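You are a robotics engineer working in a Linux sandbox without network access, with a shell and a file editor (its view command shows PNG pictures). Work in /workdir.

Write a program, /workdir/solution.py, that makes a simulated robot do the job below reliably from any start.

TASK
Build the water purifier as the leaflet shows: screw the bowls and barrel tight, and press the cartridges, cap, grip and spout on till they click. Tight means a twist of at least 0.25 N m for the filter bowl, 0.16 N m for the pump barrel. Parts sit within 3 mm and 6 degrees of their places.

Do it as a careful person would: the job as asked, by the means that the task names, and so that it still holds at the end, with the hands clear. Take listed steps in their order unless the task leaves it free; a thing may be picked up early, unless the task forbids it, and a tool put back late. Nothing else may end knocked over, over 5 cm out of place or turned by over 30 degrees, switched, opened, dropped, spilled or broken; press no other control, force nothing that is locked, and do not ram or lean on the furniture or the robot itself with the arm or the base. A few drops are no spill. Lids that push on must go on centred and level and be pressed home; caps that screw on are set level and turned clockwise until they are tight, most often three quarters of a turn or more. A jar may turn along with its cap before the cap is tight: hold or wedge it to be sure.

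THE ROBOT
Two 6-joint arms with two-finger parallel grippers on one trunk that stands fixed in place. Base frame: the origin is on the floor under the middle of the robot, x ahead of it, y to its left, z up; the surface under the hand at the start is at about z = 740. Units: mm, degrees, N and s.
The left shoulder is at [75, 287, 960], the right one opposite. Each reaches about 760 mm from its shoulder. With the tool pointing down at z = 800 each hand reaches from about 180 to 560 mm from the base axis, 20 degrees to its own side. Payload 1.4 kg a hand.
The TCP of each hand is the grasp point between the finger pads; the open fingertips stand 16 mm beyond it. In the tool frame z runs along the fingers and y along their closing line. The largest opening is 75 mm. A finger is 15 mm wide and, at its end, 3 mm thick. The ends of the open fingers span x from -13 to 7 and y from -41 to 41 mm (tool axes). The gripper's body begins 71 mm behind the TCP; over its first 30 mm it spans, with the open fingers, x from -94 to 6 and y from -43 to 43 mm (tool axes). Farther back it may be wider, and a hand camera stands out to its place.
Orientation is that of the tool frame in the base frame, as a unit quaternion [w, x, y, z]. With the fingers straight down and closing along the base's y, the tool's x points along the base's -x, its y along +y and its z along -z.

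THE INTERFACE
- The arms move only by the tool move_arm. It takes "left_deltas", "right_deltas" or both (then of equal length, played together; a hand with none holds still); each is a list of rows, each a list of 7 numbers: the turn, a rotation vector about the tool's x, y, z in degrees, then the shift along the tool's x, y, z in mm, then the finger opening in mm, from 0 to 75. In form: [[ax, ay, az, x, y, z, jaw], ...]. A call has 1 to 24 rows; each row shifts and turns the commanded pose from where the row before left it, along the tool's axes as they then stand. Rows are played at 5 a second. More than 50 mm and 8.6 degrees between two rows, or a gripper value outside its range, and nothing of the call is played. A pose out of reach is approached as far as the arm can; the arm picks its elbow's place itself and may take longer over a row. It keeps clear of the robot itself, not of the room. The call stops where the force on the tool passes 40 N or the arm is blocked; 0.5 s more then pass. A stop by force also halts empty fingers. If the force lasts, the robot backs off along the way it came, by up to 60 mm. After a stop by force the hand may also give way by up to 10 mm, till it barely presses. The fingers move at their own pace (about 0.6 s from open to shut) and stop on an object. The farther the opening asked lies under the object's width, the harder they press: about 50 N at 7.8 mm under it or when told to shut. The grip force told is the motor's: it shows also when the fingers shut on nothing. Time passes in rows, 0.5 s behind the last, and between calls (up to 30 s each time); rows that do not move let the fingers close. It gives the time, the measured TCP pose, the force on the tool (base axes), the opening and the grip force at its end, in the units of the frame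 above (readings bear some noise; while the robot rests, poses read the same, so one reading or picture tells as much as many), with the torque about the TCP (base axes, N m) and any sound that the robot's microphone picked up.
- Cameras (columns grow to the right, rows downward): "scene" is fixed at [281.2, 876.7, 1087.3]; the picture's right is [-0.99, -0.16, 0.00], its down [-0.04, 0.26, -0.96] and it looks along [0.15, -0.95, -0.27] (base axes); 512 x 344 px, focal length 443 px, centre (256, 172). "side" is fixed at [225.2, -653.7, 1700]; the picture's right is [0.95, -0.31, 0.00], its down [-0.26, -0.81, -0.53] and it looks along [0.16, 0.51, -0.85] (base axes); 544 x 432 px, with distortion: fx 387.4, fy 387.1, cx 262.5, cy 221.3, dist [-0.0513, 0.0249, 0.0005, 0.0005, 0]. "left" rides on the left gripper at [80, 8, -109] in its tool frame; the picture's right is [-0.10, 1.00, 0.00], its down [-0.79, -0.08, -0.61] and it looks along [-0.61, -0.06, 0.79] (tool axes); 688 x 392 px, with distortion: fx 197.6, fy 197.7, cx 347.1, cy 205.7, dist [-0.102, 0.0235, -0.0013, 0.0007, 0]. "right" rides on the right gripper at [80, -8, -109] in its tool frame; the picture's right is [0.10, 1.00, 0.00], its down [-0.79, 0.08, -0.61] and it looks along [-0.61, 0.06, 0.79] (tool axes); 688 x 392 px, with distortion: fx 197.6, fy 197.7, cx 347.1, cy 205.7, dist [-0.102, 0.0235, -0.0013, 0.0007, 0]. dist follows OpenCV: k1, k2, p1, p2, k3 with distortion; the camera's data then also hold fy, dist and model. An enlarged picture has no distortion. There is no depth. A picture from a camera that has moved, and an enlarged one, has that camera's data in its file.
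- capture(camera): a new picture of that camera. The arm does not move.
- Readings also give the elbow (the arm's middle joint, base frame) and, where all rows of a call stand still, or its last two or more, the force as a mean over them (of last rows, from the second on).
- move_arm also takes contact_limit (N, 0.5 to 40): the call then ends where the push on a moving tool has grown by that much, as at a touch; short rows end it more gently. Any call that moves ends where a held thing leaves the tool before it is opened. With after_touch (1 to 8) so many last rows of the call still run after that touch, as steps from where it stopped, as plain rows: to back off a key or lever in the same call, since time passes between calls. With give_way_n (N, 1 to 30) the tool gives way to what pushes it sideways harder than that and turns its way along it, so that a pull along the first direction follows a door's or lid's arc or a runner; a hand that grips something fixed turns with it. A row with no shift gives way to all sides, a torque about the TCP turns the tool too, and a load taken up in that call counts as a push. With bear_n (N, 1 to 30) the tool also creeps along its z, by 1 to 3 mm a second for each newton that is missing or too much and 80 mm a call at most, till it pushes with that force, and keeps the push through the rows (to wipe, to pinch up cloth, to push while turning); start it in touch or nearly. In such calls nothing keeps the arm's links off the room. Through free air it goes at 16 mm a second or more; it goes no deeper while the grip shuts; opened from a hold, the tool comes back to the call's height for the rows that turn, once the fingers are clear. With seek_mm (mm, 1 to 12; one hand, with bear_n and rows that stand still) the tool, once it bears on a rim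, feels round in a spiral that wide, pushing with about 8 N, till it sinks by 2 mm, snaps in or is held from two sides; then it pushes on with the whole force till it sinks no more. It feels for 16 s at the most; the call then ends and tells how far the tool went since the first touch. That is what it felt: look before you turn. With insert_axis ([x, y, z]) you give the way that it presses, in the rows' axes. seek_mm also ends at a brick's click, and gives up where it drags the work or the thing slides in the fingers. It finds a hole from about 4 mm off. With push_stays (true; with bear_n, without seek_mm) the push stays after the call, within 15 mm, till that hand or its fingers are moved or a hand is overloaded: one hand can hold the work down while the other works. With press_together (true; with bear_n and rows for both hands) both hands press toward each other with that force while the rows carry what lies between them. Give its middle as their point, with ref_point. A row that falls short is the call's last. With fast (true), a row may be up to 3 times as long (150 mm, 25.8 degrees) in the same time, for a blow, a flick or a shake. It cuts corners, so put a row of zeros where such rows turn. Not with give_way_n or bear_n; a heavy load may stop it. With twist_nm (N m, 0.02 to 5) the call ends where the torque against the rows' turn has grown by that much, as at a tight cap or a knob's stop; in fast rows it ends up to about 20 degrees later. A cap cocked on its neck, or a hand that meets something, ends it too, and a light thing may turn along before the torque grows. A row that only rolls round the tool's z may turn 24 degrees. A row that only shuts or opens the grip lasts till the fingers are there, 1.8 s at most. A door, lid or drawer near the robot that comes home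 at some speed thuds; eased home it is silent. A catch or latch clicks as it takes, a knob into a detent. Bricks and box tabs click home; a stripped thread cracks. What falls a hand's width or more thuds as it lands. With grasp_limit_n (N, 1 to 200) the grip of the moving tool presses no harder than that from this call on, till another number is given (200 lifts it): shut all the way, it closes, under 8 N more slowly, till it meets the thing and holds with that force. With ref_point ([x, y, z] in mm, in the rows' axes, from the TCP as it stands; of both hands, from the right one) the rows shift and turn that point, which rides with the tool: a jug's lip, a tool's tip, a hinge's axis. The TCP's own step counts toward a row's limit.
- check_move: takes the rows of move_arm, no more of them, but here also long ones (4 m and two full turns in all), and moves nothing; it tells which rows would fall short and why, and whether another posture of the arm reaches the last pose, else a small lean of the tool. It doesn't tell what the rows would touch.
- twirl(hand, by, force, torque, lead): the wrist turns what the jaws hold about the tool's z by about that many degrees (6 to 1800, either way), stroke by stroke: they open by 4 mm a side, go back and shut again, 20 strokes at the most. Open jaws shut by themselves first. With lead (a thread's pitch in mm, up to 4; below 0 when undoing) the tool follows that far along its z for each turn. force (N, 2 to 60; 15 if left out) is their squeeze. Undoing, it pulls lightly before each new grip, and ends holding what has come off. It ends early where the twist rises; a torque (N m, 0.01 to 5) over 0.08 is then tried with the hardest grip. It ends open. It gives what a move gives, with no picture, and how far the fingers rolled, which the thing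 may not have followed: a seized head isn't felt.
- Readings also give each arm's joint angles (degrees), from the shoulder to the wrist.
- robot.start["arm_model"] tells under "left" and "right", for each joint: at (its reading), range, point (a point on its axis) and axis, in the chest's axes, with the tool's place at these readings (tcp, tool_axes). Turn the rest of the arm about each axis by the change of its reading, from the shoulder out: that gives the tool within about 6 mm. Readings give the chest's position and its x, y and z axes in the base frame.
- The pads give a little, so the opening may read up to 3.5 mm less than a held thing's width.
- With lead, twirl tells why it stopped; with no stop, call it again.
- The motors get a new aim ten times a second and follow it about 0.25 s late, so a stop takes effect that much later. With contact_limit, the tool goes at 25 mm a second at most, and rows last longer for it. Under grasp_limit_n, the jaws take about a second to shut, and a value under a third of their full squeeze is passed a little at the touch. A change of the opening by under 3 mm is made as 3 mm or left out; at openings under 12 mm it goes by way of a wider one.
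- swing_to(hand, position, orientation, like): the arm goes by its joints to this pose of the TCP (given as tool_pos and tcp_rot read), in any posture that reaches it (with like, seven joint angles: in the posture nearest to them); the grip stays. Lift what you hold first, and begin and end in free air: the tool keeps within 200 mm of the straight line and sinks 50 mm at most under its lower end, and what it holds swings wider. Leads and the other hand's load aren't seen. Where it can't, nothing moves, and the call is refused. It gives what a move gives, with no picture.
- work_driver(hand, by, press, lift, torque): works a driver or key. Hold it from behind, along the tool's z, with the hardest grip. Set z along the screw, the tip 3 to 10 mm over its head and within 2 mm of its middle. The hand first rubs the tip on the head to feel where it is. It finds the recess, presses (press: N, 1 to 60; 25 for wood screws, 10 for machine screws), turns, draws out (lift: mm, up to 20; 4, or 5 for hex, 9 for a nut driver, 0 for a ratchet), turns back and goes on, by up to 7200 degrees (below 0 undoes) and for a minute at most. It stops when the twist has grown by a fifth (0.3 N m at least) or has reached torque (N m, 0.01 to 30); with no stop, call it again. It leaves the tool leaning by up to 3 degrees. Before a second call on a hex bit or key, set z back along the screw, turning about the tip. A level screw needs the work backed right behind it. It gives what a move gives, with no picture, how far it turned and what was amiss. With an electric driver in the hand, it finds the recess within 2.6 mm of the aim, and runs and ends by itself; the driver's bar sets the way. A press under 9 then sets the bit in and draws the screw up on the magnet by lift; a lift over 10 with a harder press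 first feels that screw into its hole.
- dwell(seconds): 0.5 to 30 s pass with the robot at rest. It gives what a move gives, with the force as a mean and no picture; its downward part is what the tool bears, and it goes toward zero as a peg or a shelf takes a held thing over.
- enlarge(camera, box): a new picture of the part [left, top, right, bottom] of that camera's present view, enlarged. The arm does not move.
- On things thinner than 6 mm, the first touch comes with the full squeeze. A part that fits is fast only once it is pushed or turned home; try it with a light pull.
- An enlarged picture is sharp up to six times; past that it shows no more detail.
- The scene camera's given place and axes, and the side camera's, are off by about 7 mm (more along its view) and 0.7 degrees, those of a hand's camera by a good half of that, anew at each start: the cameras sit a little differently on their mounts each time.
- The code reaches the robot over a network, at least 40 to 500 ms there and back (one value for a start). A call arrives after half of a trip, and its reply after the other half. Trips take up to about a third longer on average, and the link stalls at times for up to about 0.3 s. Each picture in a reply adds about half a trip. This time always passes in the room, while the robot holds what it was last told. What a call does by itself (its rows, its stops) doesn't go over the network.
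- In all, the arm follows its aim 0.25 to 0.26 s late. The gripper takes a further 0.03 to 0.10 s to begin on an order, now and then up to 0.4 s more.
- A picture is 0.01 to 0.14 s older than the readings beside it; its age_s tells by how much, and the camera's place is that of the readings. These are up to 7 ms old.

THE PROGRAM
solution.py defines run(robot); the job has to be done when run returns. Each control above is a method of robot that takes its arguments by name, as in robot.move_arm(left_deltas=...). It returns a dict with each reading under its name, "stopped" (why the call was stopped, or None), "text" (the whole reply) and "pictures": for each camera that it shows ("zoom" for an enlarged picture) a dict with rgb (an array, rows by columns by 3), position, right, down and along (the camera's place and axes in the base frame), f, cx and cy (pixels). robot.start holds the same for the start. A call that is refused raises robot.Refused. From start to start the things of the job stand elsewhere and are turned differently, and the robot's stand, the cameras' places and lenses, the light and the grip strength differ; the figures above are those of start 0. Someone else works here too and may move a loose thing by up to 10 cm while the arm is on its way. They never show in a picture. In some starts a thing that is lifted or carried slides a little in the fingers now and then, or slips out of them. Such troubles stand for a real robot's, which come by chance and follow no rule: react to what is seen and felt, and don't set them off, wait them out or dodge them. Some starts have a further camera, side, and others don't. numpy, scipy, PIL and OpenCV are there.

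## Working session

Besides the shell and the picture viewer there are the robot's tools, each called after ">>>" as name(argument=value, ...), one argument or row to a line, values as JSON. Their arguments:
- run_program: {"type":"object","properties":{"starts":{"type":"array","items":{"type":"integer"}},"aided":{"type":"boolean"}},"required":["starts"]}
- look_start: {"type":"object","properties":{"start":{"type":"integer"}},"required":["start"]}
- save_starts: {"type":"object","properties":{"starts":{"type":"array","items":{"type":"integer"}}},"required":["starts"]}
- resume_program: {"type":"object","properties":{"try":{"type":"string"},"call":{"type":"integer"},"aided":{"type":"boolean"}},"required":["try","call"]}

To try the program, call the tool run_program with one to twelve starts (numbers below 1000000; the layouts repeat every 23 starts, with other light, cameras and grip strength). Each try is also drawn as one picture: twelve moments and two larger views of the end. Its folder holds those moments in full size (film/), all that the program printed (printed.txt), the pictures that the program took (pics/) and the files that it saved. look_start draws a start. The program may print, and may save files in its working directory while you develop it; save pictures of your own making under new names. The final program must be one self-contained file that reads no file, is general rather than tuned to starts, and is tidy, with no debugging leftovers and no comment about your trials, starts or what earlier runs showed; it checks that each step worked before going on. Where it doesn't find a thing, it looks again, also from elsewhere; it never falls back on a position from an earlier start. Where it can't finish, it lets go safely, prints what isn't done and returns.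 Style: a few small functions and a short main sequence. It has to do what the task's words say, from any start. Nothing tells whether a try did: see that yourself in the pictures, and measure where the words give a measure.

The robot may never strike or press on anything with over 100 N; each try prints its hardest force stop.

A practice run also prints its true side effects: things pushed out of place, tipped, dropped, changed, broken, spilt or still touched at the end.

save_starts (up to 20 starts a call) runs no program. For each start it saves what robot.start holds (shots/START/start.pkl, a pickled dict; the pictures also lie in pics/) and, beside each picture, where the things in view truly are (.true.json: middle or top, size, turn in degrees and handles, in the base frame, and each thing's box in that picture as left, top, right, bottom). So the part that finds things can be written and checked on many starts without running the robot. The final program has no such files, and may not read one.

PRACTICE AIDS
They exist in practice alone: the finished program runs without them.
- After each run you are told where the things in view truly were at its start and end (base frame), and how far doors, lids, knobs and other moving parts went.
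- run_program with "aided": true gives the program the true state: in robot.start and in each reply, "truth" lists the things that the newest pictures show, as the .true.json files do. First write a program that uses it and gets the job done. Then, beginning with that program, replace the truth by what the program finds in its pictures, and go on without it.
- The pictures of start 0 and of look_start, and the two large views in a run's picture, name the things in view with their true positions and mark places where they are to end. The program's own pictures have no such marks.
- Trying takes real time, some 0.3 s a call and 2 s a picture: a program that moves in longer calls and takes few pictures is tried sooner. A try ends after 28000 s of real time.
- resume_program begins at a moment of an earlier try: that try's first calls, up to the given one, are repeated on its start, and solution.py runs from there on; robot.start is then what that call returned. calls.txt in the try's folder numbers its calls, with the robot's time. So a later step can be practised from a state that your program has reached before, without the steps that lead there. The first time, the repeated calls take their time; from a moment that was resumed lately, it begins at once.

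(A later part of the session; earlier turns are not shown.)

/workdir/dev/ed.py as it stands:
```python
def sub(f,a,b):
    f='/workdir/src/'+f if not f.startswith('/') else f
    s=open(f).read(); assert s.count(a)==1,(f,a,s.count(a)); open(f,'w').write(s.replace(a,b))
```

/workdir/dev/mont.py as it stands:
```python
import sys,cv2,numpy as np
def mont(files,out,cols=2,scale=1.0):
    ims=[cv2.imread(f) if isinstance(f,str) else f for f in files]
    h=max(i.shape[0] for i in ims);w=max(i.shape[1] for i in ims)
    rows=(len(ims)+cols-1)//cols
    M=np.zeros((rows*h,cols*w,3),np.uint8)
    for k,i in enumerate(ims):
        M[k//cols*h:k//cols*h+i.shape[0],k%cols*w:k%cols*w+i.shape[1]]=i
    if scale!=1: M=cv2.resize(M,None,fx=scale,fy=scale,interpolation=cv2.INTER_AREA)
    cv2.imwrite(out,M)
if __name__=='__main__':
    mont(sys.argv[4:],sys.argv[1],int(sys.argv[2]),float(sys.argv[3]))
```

```bash
cd /workdir
cat > dev/lg.sh <<'EOF'
#!/bin/sh
# lg.sh RUN from to [exclude regex]
awk -v a=$2 -v b=$3 '$1+0>=a && $1+0<=b' /workdir/runs/$1/log.txt | grep -Ev "^[0-9]+ [0-9]+s (${4:-sight|hold|push|line up|look_again|at grasp|creep})" | cut -c1-${W:-190}
EOF
chmod +x dev/lg.sh; dev/lg.sh 041_start3 0 420
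```

```text
83 155s checkpoint ready 
83 155s === spout 
83 155s grasp part=spout cost=28.15 arm=left hold=1 askew=12 gap=40.00 tilt=65.00
91 183s gripped gap=18.70 width=20.00
114 218s entered off=[1.1 -0.8 0.1 0.8 0.9 19.0] mouth=18
114 218s   true n=purifier spout c=[527.0, 37.0, 830.0] yaw=-16.00 tilt=10 z=[783.0, 878.0]
124 236s RETRY why=the left arm cannot reach there
132 252s set down off=[0.0 -0.3 0.2 1.5 1.1 0.2]
134 255s grasp part=spout cost=23.58 arm=left hold=1 askew=0 gap=34.00 tilt=65.00
141 265s gripped gap=18.70 width=20.00
153 285s set down off=[-0.3 0.5 -0.8 -1.8 -5.0 3.2]
155 288s grasp part=spout cost=24.24 arm=left hold=1 askew=0 gap=34.00 tilt=65.00
162 298s gripped gap=18.70 width=20.00
186 332s entered off=[-0.2 0.5 0.2 0.7 -1.0 1.6] mouth=18
186 332s   true n=purifier spout c=[528.0, 54.0, 813.0] yaw=30.00 tilt=2 z=[767.0, 858.0]
187 332s swivel turn=-119.89 off=[-3.4 3.5 119.9 2.3 -5.2 2.6]
187 332s   true n=purifier spout c=[528.0, 54.0, 813.0] yaw=30.00 tilt=2 z=[767.0, 858.0]
189 335s swivel turn=-111.48 off=[-1.5 0.2 111.5 0.4 -2.2 4.2]
189 335s   true n=purifier spout c=[529.0, 50.0, 815.0] yaw=22.00 tilt=3 z=[769.0, 861.0]
192 339s placed #51 met=0.66 off=[-0.4 -0.6 102.4 0.8 -1.8 3.6]
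192 339s   true n=purifier spout c=[530.0, 47.0, 814.0] yaw=10.00 tilt=2 z=[769.0, 860.0]
192 339s grasp part=spout cost=5.69 arm=left hold=2 askew=0 gap=22.60 tilt=35.00
194 344s placed #53 met=0.58 off=[-0.1 0.2 86.7 -0.0 0.2 1.7]
194 344s   true n=purifier spout c=[530.0, 46.0, 813.0] yaw=2.00 tilt=0 z=[767.0, 858.0]
197 348s placed #55 met=0.56 off=[-0.1 0.3 86.1 0.0 0.1 1.5]
197 348s   true n=purifier spout c=[530.0, 46.0, 813.0] yaw=2.00 tilt=0 z=[767.0, 858.0]
199 352s gripped gap=7.20 width=8.60
200 352s swivel turn=-85.76 off=[0.7 0.9 85.8 -0.2 0.0 2.1]
200 352s   true n=purifier spout c=[529.0, 40.0, 813.0] yaw=-16.00 tilt=1 z=[767.0, 859.0]
204 364s swivel turn=-0.30 off=[-0.7 0.4 0.3 -0.6 -2.9 0.5]
204 364s   true n=purifier spout c=[507.0, 26.0, 813.0] yaw=-101.00 tilt=1 z=[768.0, 858.0]
213 375s ! stopped=None sound=['heard: snap']
217 380s placed #61 met=0.66 off=[0.0 -0.1 -15.8 0.0 -0.1 0.4]
217 380s   true n=purifier spout c=[506.0, 26.0, 811.0] yaw=-101.00 tilt=0 z=[766.0, 857.0]
217 380s grasp part=spout cost=5.77 arm=left hold=2 askew=0 gap=22.60 tilt=35.00
219 383s placed #63 met=0.58 off=[0.0 0.3 -16.2 0.0 -0.1 0.1]
219 383s   true n=purifier spout c=[506.0, 26.0, 811.0] yaw=-101.00 tilt=0 z=[766.0, 857.0]
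222 386s placed #65 met=0.63 off=[-0.1 0.3 -16.1 -0.1 -0.1 -0.1]
222 386s   true n=purifier spout c=[506.0, 26.0, 811.0] yaw=-101.00 tilt=0 z=[766.0, 857.0]
224 389s gripped gap=7.20 width=8.60
225 389s swivel turn=16.44 off=[1.2 0.2 -16.4 -0.1 0.2 -0.2]
225 389s   true n=purifier spout c=[506.0, 26.0, 811.0] yaw=-101.00 tilt=0 z=[766.0, 857.0]
227 393s swivel turn=4.39 off=[0.5 -1.1 -4.4 0.9 -3.3 -1.9]
227 393s   true n=purifier spout c=[506.0, 26.0, 811.0] yaw=-101.00 tilt=0 z=[766.0, 857.0]
229 395s swivel turn=0.98 off=[0.1 -1.2 -1.0 1.0 -2.6 -1.2]
229 395s   true n=purifier spout c=[506.0, 26.0, 811.0] yaw=-101.00 tilt=0 z=[766.0, 857.0]
251 421s placed #73 met=0.53 off=[0.1 0.1 -0.4 -0.1 -0.1 0.3]
251 421s   true n=purifier spout c=[506.0, 26.0, 811.0] yaw=-101.00 tilt=0 z=[766.0, 857.0]
251 421s grasp part=spout cost=5.71 arm=left hold=2 askew=0 gap=22.60 tilt=35.00
253 424s placed #75 met=0.52 off=[-0.0 0.0 -14.6 -0.1 0.2 0.5]
253 424s   true n=purifier spout c=[506.0, 26.0, 811.0] yaw=-101.00 tilt=0 z=[766.0, 857.0]
256 428s placed #77 met=0.61 off=[0.0 0.3 -14.9 -0.1 -0.1 -0.0]
256 428s   true n=purifier spout c=[506.0, 26.0, 811.0] yaw=-101.00 tilt=0 z=[766.0, 857.0]
258 431s gripped gap=7.20 width=8.60
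259 431s swivel turn=15.96 off=[0.6 -0.2 -16.0 0.1 -0.2 -0.1]
259 431s   true n=purifier spout c=[506.0, 26.0, 811.0] yaw=-101.00 tilt=0 z=[766.0, 857.0]
261 435s swivel turn=4.12 off=[0.7 -1.2 -4.1 0.8 0.3 0.2]
261 435s   true n=purifier spout c=[506.0, 26.0, 811.0] yaw=-101.00 tilt=0 z=[766.0, 857.0]
263 437s swivel turn=1.10 off=[0.0 -0.3 -1.1 0.5 -3.4 -1.8]
263 437s   true n=purifier spout c=[506.0, 26.0, 811.0] yaw=-101.00 tilt=0 z=[766.0, 857.0]
287 466s placed #85 met=0.55 off=[-0.0 0.3 -14.3 -0.1 0.1 0.4]
287 466s   true n=purifier spout c=[506.0, 26.0, 811.0] yaw=-101.00 tilt=0 z=[766.0, 857.0]
287 466s grasp part=spout cost=5.77 arm=left hold=2 askew=0 gap=22.60 tilt=35.00
289 468s placed #87 met=0.63 off=[0.0 0.4 -13.4 -0.0 0.0 0.1]
289 468s   true n=purifier spout c=[506.0, 26.0, 811.0] yaw=-101.00 tilt=0 z=[766.0, 857.0]
292 472s placed #89 met=0.62 off=[-0.0 0.1 -11.8 -0.1 0.0 0.2]
292 472s   true n=purifier spout c=[506.0, 26.0, 811.0] yaw=-101.00 tilt=0 z=[766.0, 857.0]
294 475s gripped gap=7.40 width=8.60
295 475s swivel turn=12.41 off=[-0.8 0.1 -12.4 -0.2 -1.7 -0.1]
295 475s   true n=purifier spout c=[506.0, 26.0, 811.0] yaw=-101.00 tilt=0 z=[766.0, 857.0]
297 479s swivel turn=3.33 off=[-0.1 -1.1 -3.3 0.8 -3.6 -1.7]
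297 479s   true n=purifier spout c=[506.0, 26.0, 811.0] yaw=-101.00 tilt=0 z=[766.0, 857.0]
299 481s swivel turn=0.73 off=[0.2 -1.1 -0.7 0.8 -2.2 -1.1]
299 481s   true n=purifier spout c=[506.0, 26.0, 811.0] yaw=-101.00 tilt=0 z=[766.0, 857.0]
325 511s placed #97 met=0.55 off=[0.0 -0.0 15.0 0.0 -0.0 0.3]
325 511s   true n=purifier spout c=[506.0, 26.0, 811.0] yaw=-101.00 tilt=0 z=[766.0, 857.0]
325 511s grasp part=spout cost=5.69 arm=left hold=2 askew=0 gap=22.60 tilt=35.00
327 514s placed #99 met=0.58 off=[0.0 -0.1 0.0 0.1 -0.0 0.4]
327 514s   true n=purifier spout c=[506.0, 26.0, 811.0] yaw=-101.00 tilt=0 z=[766.0, 857.0]
330 518s placed #101 met=0.56 off=[-0.1 -0.0 -0.6 0.2 -0.2 0.1]
330 518s   true n=purifier spout c=[506.0, 26.0, 811.0] yaw=-101.00 tilt=0 z=[766.0, 857.0]
332 521s gripped gap=9.60 width=8.60
333 521s swivel turn=3.19 off=[0.2 -1.1 -3.2 1.0 -3.8 -2.1]
333 521s   true n=purifier spout c=[506.0, 26.0, 811.0] yaw=-101.00 tilt=0 z=[766.0, 857.0]
335 523s swivel turn=2.58 off=[0.1 -1.5 -2.6 1.2 -3.8 -2.0]
335 523s   true n=purifier spout c=[506.0, 26.0, 811.0] yaw=-101.00 tilt=0 z=[766.0, 857.0]
337 525s swivel turn=1.03 off=[0.0 -0.7 -1.0 0.7 -3.7 -2.0]
337 525s   true n=purifier spout c=[506.0, 26.0, 811.0] yaw=-101.00 tilt=0 z=[766.0, 857.0]
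359 551s placed #109 met=0.57 off=[0.0 0.0 13.0 0.2 0.1 0.4]
359 551s   true n=purifier spout c=[506.0, 26.0, 811.0] yaw=-101.00 tilt=0 z=[766.0, 857.0]
359 551s grasp part=spout cost=5.69 arm=left hold=2 askew=0 gap=22.60 tilt=35.00
361 553s placed #111 met=0.61 off=[0.1 0.1 -2.5 0.0 -0.1 0.3]
361 553s   true n=purifier spout c=[506.0, 26.0, 811.0] yaw=-101.00 tilt=0 z=[766.0, 857.0]
364 558s placed #113 met=0.57 off=[0.0 -0.2 -3.2 0.2 -0.1 0.1]
364 558s   true n=purifier spout c=[506.0, 26.0, 811.0] yaw=-101.00 tilt=0 z=[766.0, 857.0]
366 561s gripped gap=8.40 width=8.60
367 561s swivel turn=5.23 off=[0.3 -1.0 -5.2 0.8 -3.2 -1.6]
367 561s   true n=purifier spout c=[506.0, 26.0, 811.0] yaw=-101.00 tilt=0 z=[766.0, 857.0]
369 563s swivel turn=2.99 off=[-0.0 -1.3 -3.0 1.0 -3.4 -1.5]
369 563s   true n=purifier spout c=[506.0, 26.0, 811.0] yaw=-101.00 tilt=0 z=[766.0, 857.0]
371 565s swivel turn=1.43 off=[-0.4 -1.1 -1.4 1.0 -3.8 -1.6]
371 565s   true n=purifier spout c=[506.0, 26.0, 811.0] yaw=-101.00 tilt=0 z=[766.0, 857.0]
395 594s placed #121 met=0.60 off=[0.0 -0.1 -0.5 0.1 -0.2 0.2]
395 594s   true n=purifier spout c=[506.0, 26.0, 811.0] yaw=-101.00 tilt=0 z=[766.0, 857.0]
395 594s grasp part=spout cost=5.71 arm=left hold=2 askew=0 gap=22.60 tilt=35.00
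397 596s placed #123 met=0.49 off=[0.1 -0.0 -0.7 -0.0 -0.1 0.1]
397 596s   true n=purifier spout c=[506.0, 26.0, 811.0] yaw=-101.00 tilt=0 z=[766.0, 857.0]
400 600s placed #125 met=0.56 off=[-0.0 -0.0 -0.3 0.1 -0.1 0.2]
400 600s   true n=purifier spout c=[506.0, 26.0, 811.0] yaw=-101.00 tilt=0 z=[766.0, 857.0]
402 603s gripped gap=9.40 width=8.60
402 603s RETRY why=the spout does not go home
405 607s placed #127 met=0.52 off=[-0.0 -0.1 -2.1 0.0 0.0 0.3]
405 607s   true n=purifier spout c=[506.0, 26.0, 811.0] yaw=-101.00 tilt=0 z=[766.0, 857.0]
405 607s grasp part=spout cost=5.71 arm=left hold=2 askew=0 gap=22.60 tilt=35.00
407 609s placed #129 met=0.51 off=[0.0 -0.0 -3.2 0.2 -0.1 0.1]
407 609s   true n=purifier spout c=[506.0, 26.0, 811.0] yaw=-101.00 tilt=0 z=[766.0, 857.0]
410 612s placed #131 met=0.57 off=[0.0 -0.4 -3.6 0.1 -0.1 0.2]
410 612s   true n=purifier spout c=[506.0, 26.0, 811.0] yaw=-101.00 tilt=0 z=[766.0, 857.0]
412 616s gripped gap=8.40 width=8.60
413 616s swivel turn=5.76 off=[-0.2 -0.9 -5.8 0.6 -4.0 -1.9]
413 616s   true n=purifier spout c=[506.0, 26.0, 811.0] yaw=-101.00 tilt=0 z=[766.0, 857.0]
415 618s swivel turn=3.25 off=[-0.3 -1.3 -3.2 1.1 -4.0 -1.8]
415 618s   true n=purifier spout c=[506.0, 26.0, 811.0] yaw=-101.00 tilt=0 z=[766.0, 857.0]
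417 620s swivel turn=1.22 off=[-0.2 -1.2 -1.2 0.8 -1.4 -0.4]
417 620s   true n=purifier spout c=[506.0, 26.0, 811.0] yaw=-101.00 tilt=0 z=[766.0, 857.0]
```

```bash
cd /workdir; python3 dev/pics.py 041_start3 3 53,55,57,61,63,73 2>&1 | tail -1; cat dev/pics.py
```

```text
ValueError: invalid literal for int() with base 10: '53,55,57,61,63,73'
import sys,cv2,os; sys.path.insert(0,'/workdir/dev')
from mont import mont
d=sys.argv[1];cols=int(sys.argv[2]);ims=[]
for a in sys.argv[3:]:
    for i in (range(int(a.split('-')[0]),int(a.split('-')[1])+1) if '-' in a else [int(a)]):
        if not os.path.exists(f'/workdir/runs/{d}/n/{i}.jpg'): continue
        im=cv2.imread(f'/workdir/runs/{d}/n/{i}.jpg');cv2.putText(im,str(i),(5,30),0,1,(0,255,0),2);ims.append(im)
mont(ims,'/workdir/tmp/m1.png',cols,min(1,1.9/cols))
```

View /workdir/tmp/m1.png

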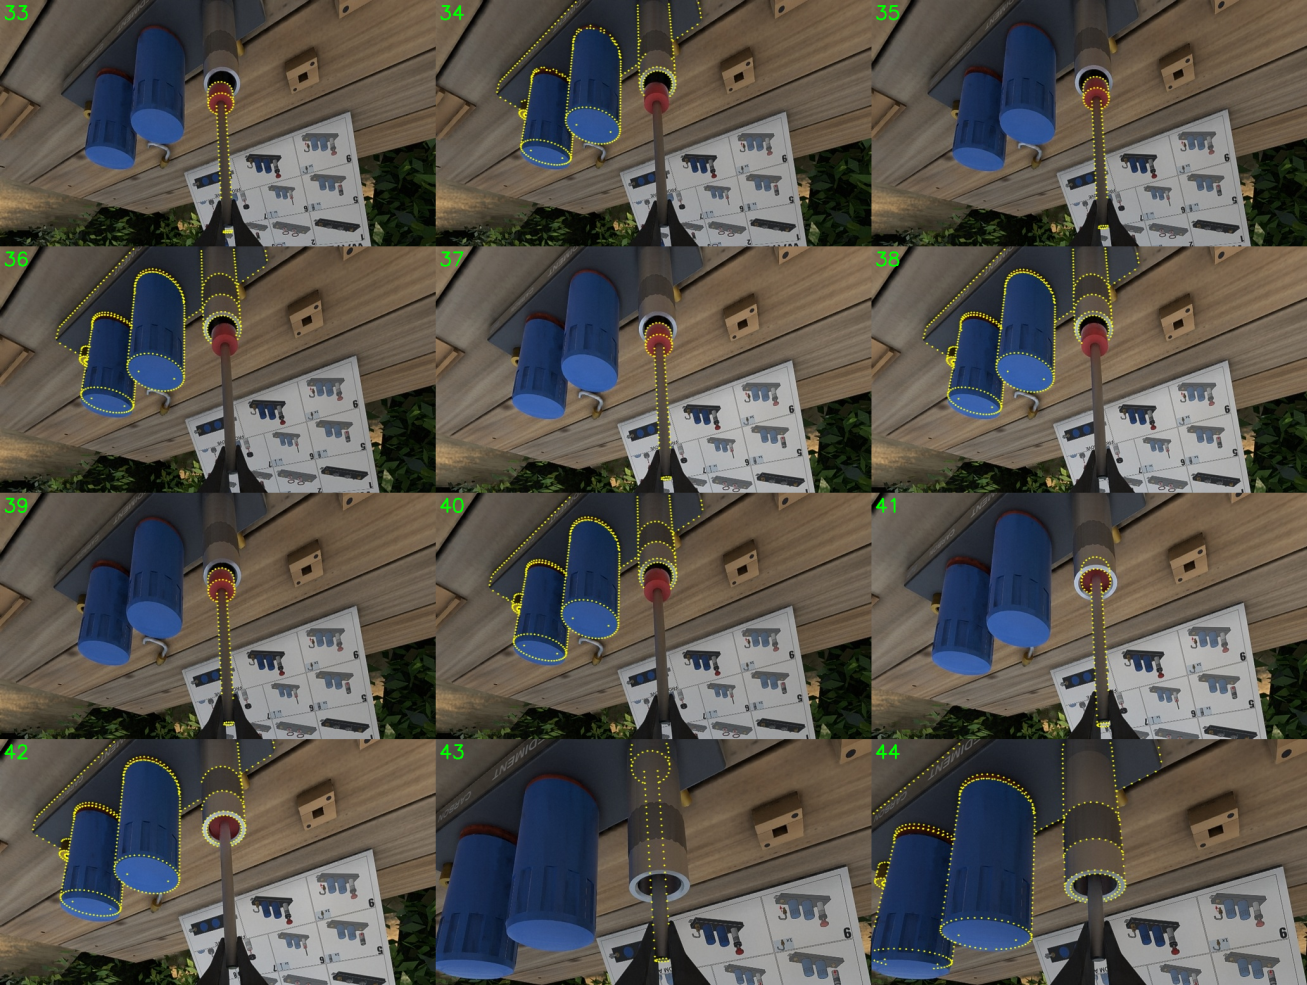

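```bash
cd /workdir; python3 dev/pics.py 041_start3 3 53 55 56 61 63 73 2>&1 | tail -1
```

```text
(no output)
```

View /workdir/tmp/m1.png

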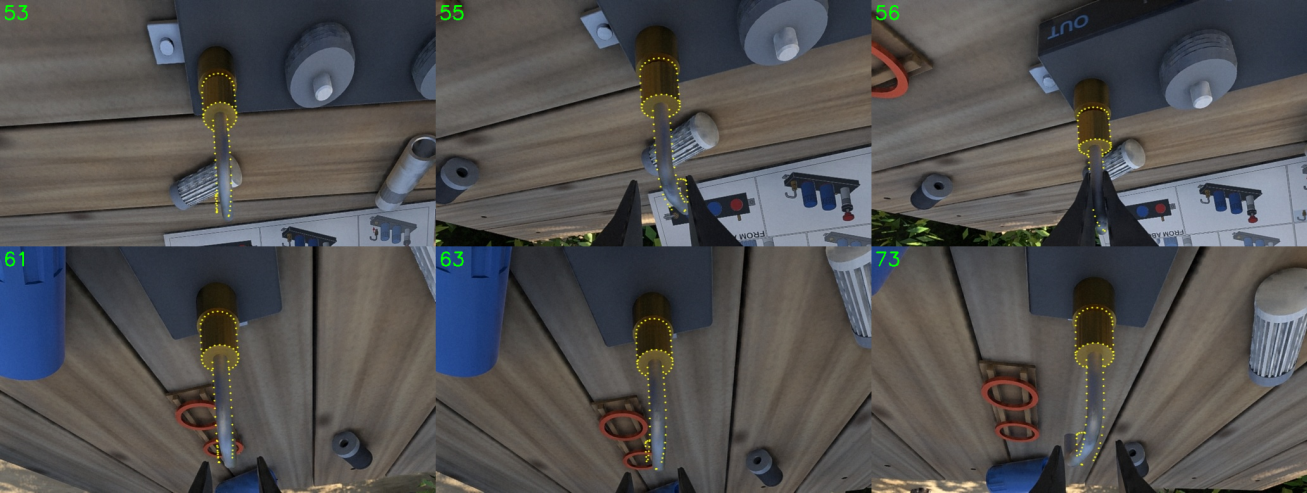

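```bash
cd /workdir; dev/lg.sh 041_start3 84 124 'push|xx' | cut -c1-150; python3 dev/pics.py 041_start3 3 1 2 3 4 12 14
```

```text
86 177s look_again #1 score=0.57 off=[-0.0 0.0 -0.7 -0.1 -2.4 0.1]
89 180s look_again #2 score=0.61 off=[-0.0 0.0 0.6 -0.3 0.9 -0.2]
90 182s at grasp off=[-0.1 0.1 0.4 1.2 0.4 -0.6] stopped=None
91 183s gripped gap=18.70 width=20.00
93 185s hold #3 met=0.50 off=[-0.2 -5.1 0.4 -0.7 -0.0 -0.1]
97 196s hold #4 met=0.78 off=[0.0 0.3 -0.0 -0.0 0.0 0.0]
97 196s sight #5 met=0.59 off=[-0.5 0.1 -0.1 -0.3 -3.1 2.5]
97 196s line up off=[0.6 0.4 0.0 -1.8 2.9 -2.1]
99 199s hold #6 met=0.68 off=[-0.0 -0.1 0.0 -0.1 0.0 -0.0]
99 199s sight #7 met=0.62 off=[-0.1 -0.0 0.1 0.5 -0.3 -0.0]
99 199s line up off=[-0.0 -0.4 0.0 1.1 -0.5 1.5]
101 202s hold #8 met=0.79 off=[-0.0 0.0 0.1 -0.1 0.0 0.0]
101 202s sight #9 met=0.61 off=[-0.0 0.1 0.1 -0.1 0.1 0.2]
101 202s line up off=[0.0 0.2 0.1 -0.8 0.1 -0.4]
103 205s hold #10 met=0.71 off=[0.6 -3.2 -0.9 -1.1 -0.1 1.9]
103 205s sight #11 met=0.62 off=[0.0 0.1 0.1 -0.8 0.4 -0.2]
103 205s line up off=[-2.5 1.7 -0.3 0.5 -2.5 1.1]
105 208s hold #12 met=0.76 off=[-0.0 -0.0 0.0 0.1 0.0 0.1]
105 208s sight #13 met=0.66 off=[-0.1 -0.1 -0.1 0.6 -0.4 -0.2]
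105 208s line up off=[-0.1 0.1 -0.2 -0.9 -0.3 1.8]
107 211s hold #14 met=0.74 off=[-0.0 0.3 0.0 -0.1 -0.0 -0.5]
107 211s sight #15 met=0.63 off=[0.0 -0.1 0.0 0.1 0.0 0.0]
107 211s line up off=[0.4 0.1 0.2 -0.3 0.4 -0.8]
114 218s hold #16 met=0.70 off=[0.0 0.2 -0.1 0.3 -0.1 -0.1]
114 218s sight #17 met=0.63 off=[-0.0 -0.0 -0.0 -0.6 0.0 -0.1]
114 218s entered off=[1.1 -0.8 0.1 0.8 0.9 19.0] mouth=18
114 218s   true n=purifier spout c=[527.0, 37.0, 830.0] yaw=-16.00 tilt=10 z=[783.0, 878.0]
116 221s hold #18 met=0.78 off=[-0.0 0.2 0.0 -0.0 0.0 -0.3]
116 221s sight #19 met=0.67 off=[-0.0 -0.0 -0.0 0.5 -0.0 0.5]
116 221s line up off=[0.0 -0.0 -0.2 -0.8 -0.4 3.3]
118 224s hold #20 met=0.71 off=[0.0 9.0 0.2 2.2 -0.0 -2.5]
118 224s sight #21 met=0.65 off=[0.0 0.0 0.0 0.1 -0.0 -0.3]
118 224s line up off=[8.6 -3.6 0.0 2.1 4.0 -0.7]
120 229s hold #22 met=0.70 off=[-0.4 -2.2 0.9 0.6 0.4 -2.5]
120 229s sight #23 met=0.63 off=[0.2 0.1 0.0 0.2 0.3 0.7]
120 229s line up off=[-2.6 -0.1 0.2 1.3 3.4 -1.7]
122 232s hold #24 met=0.70 off=[-0.1 4.6 -0.3 -0.4 -0.3 1.9]
122 232s sight #25 met=0.60 off=[-0.1 0.0 0.1 0.2 -0.3 0.1]
122 232s line up off=[4.4 -1.2 -0.1 -0.2 0.1 -0.0]
124 236s hold #26 met=0.70 off=[-0.0 -0.2 0.0 0.1 0.0 0.0]
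124 236s sight #27 met=0.65 off=[0.1 0.2 0.0 -0.1 -0.3 -0.4]
124 236s line up off=[-1.3 -4.8 0.2 14.8 -3.7 13.6]
124 236s RETRY why=the left arm cannot reach there
```

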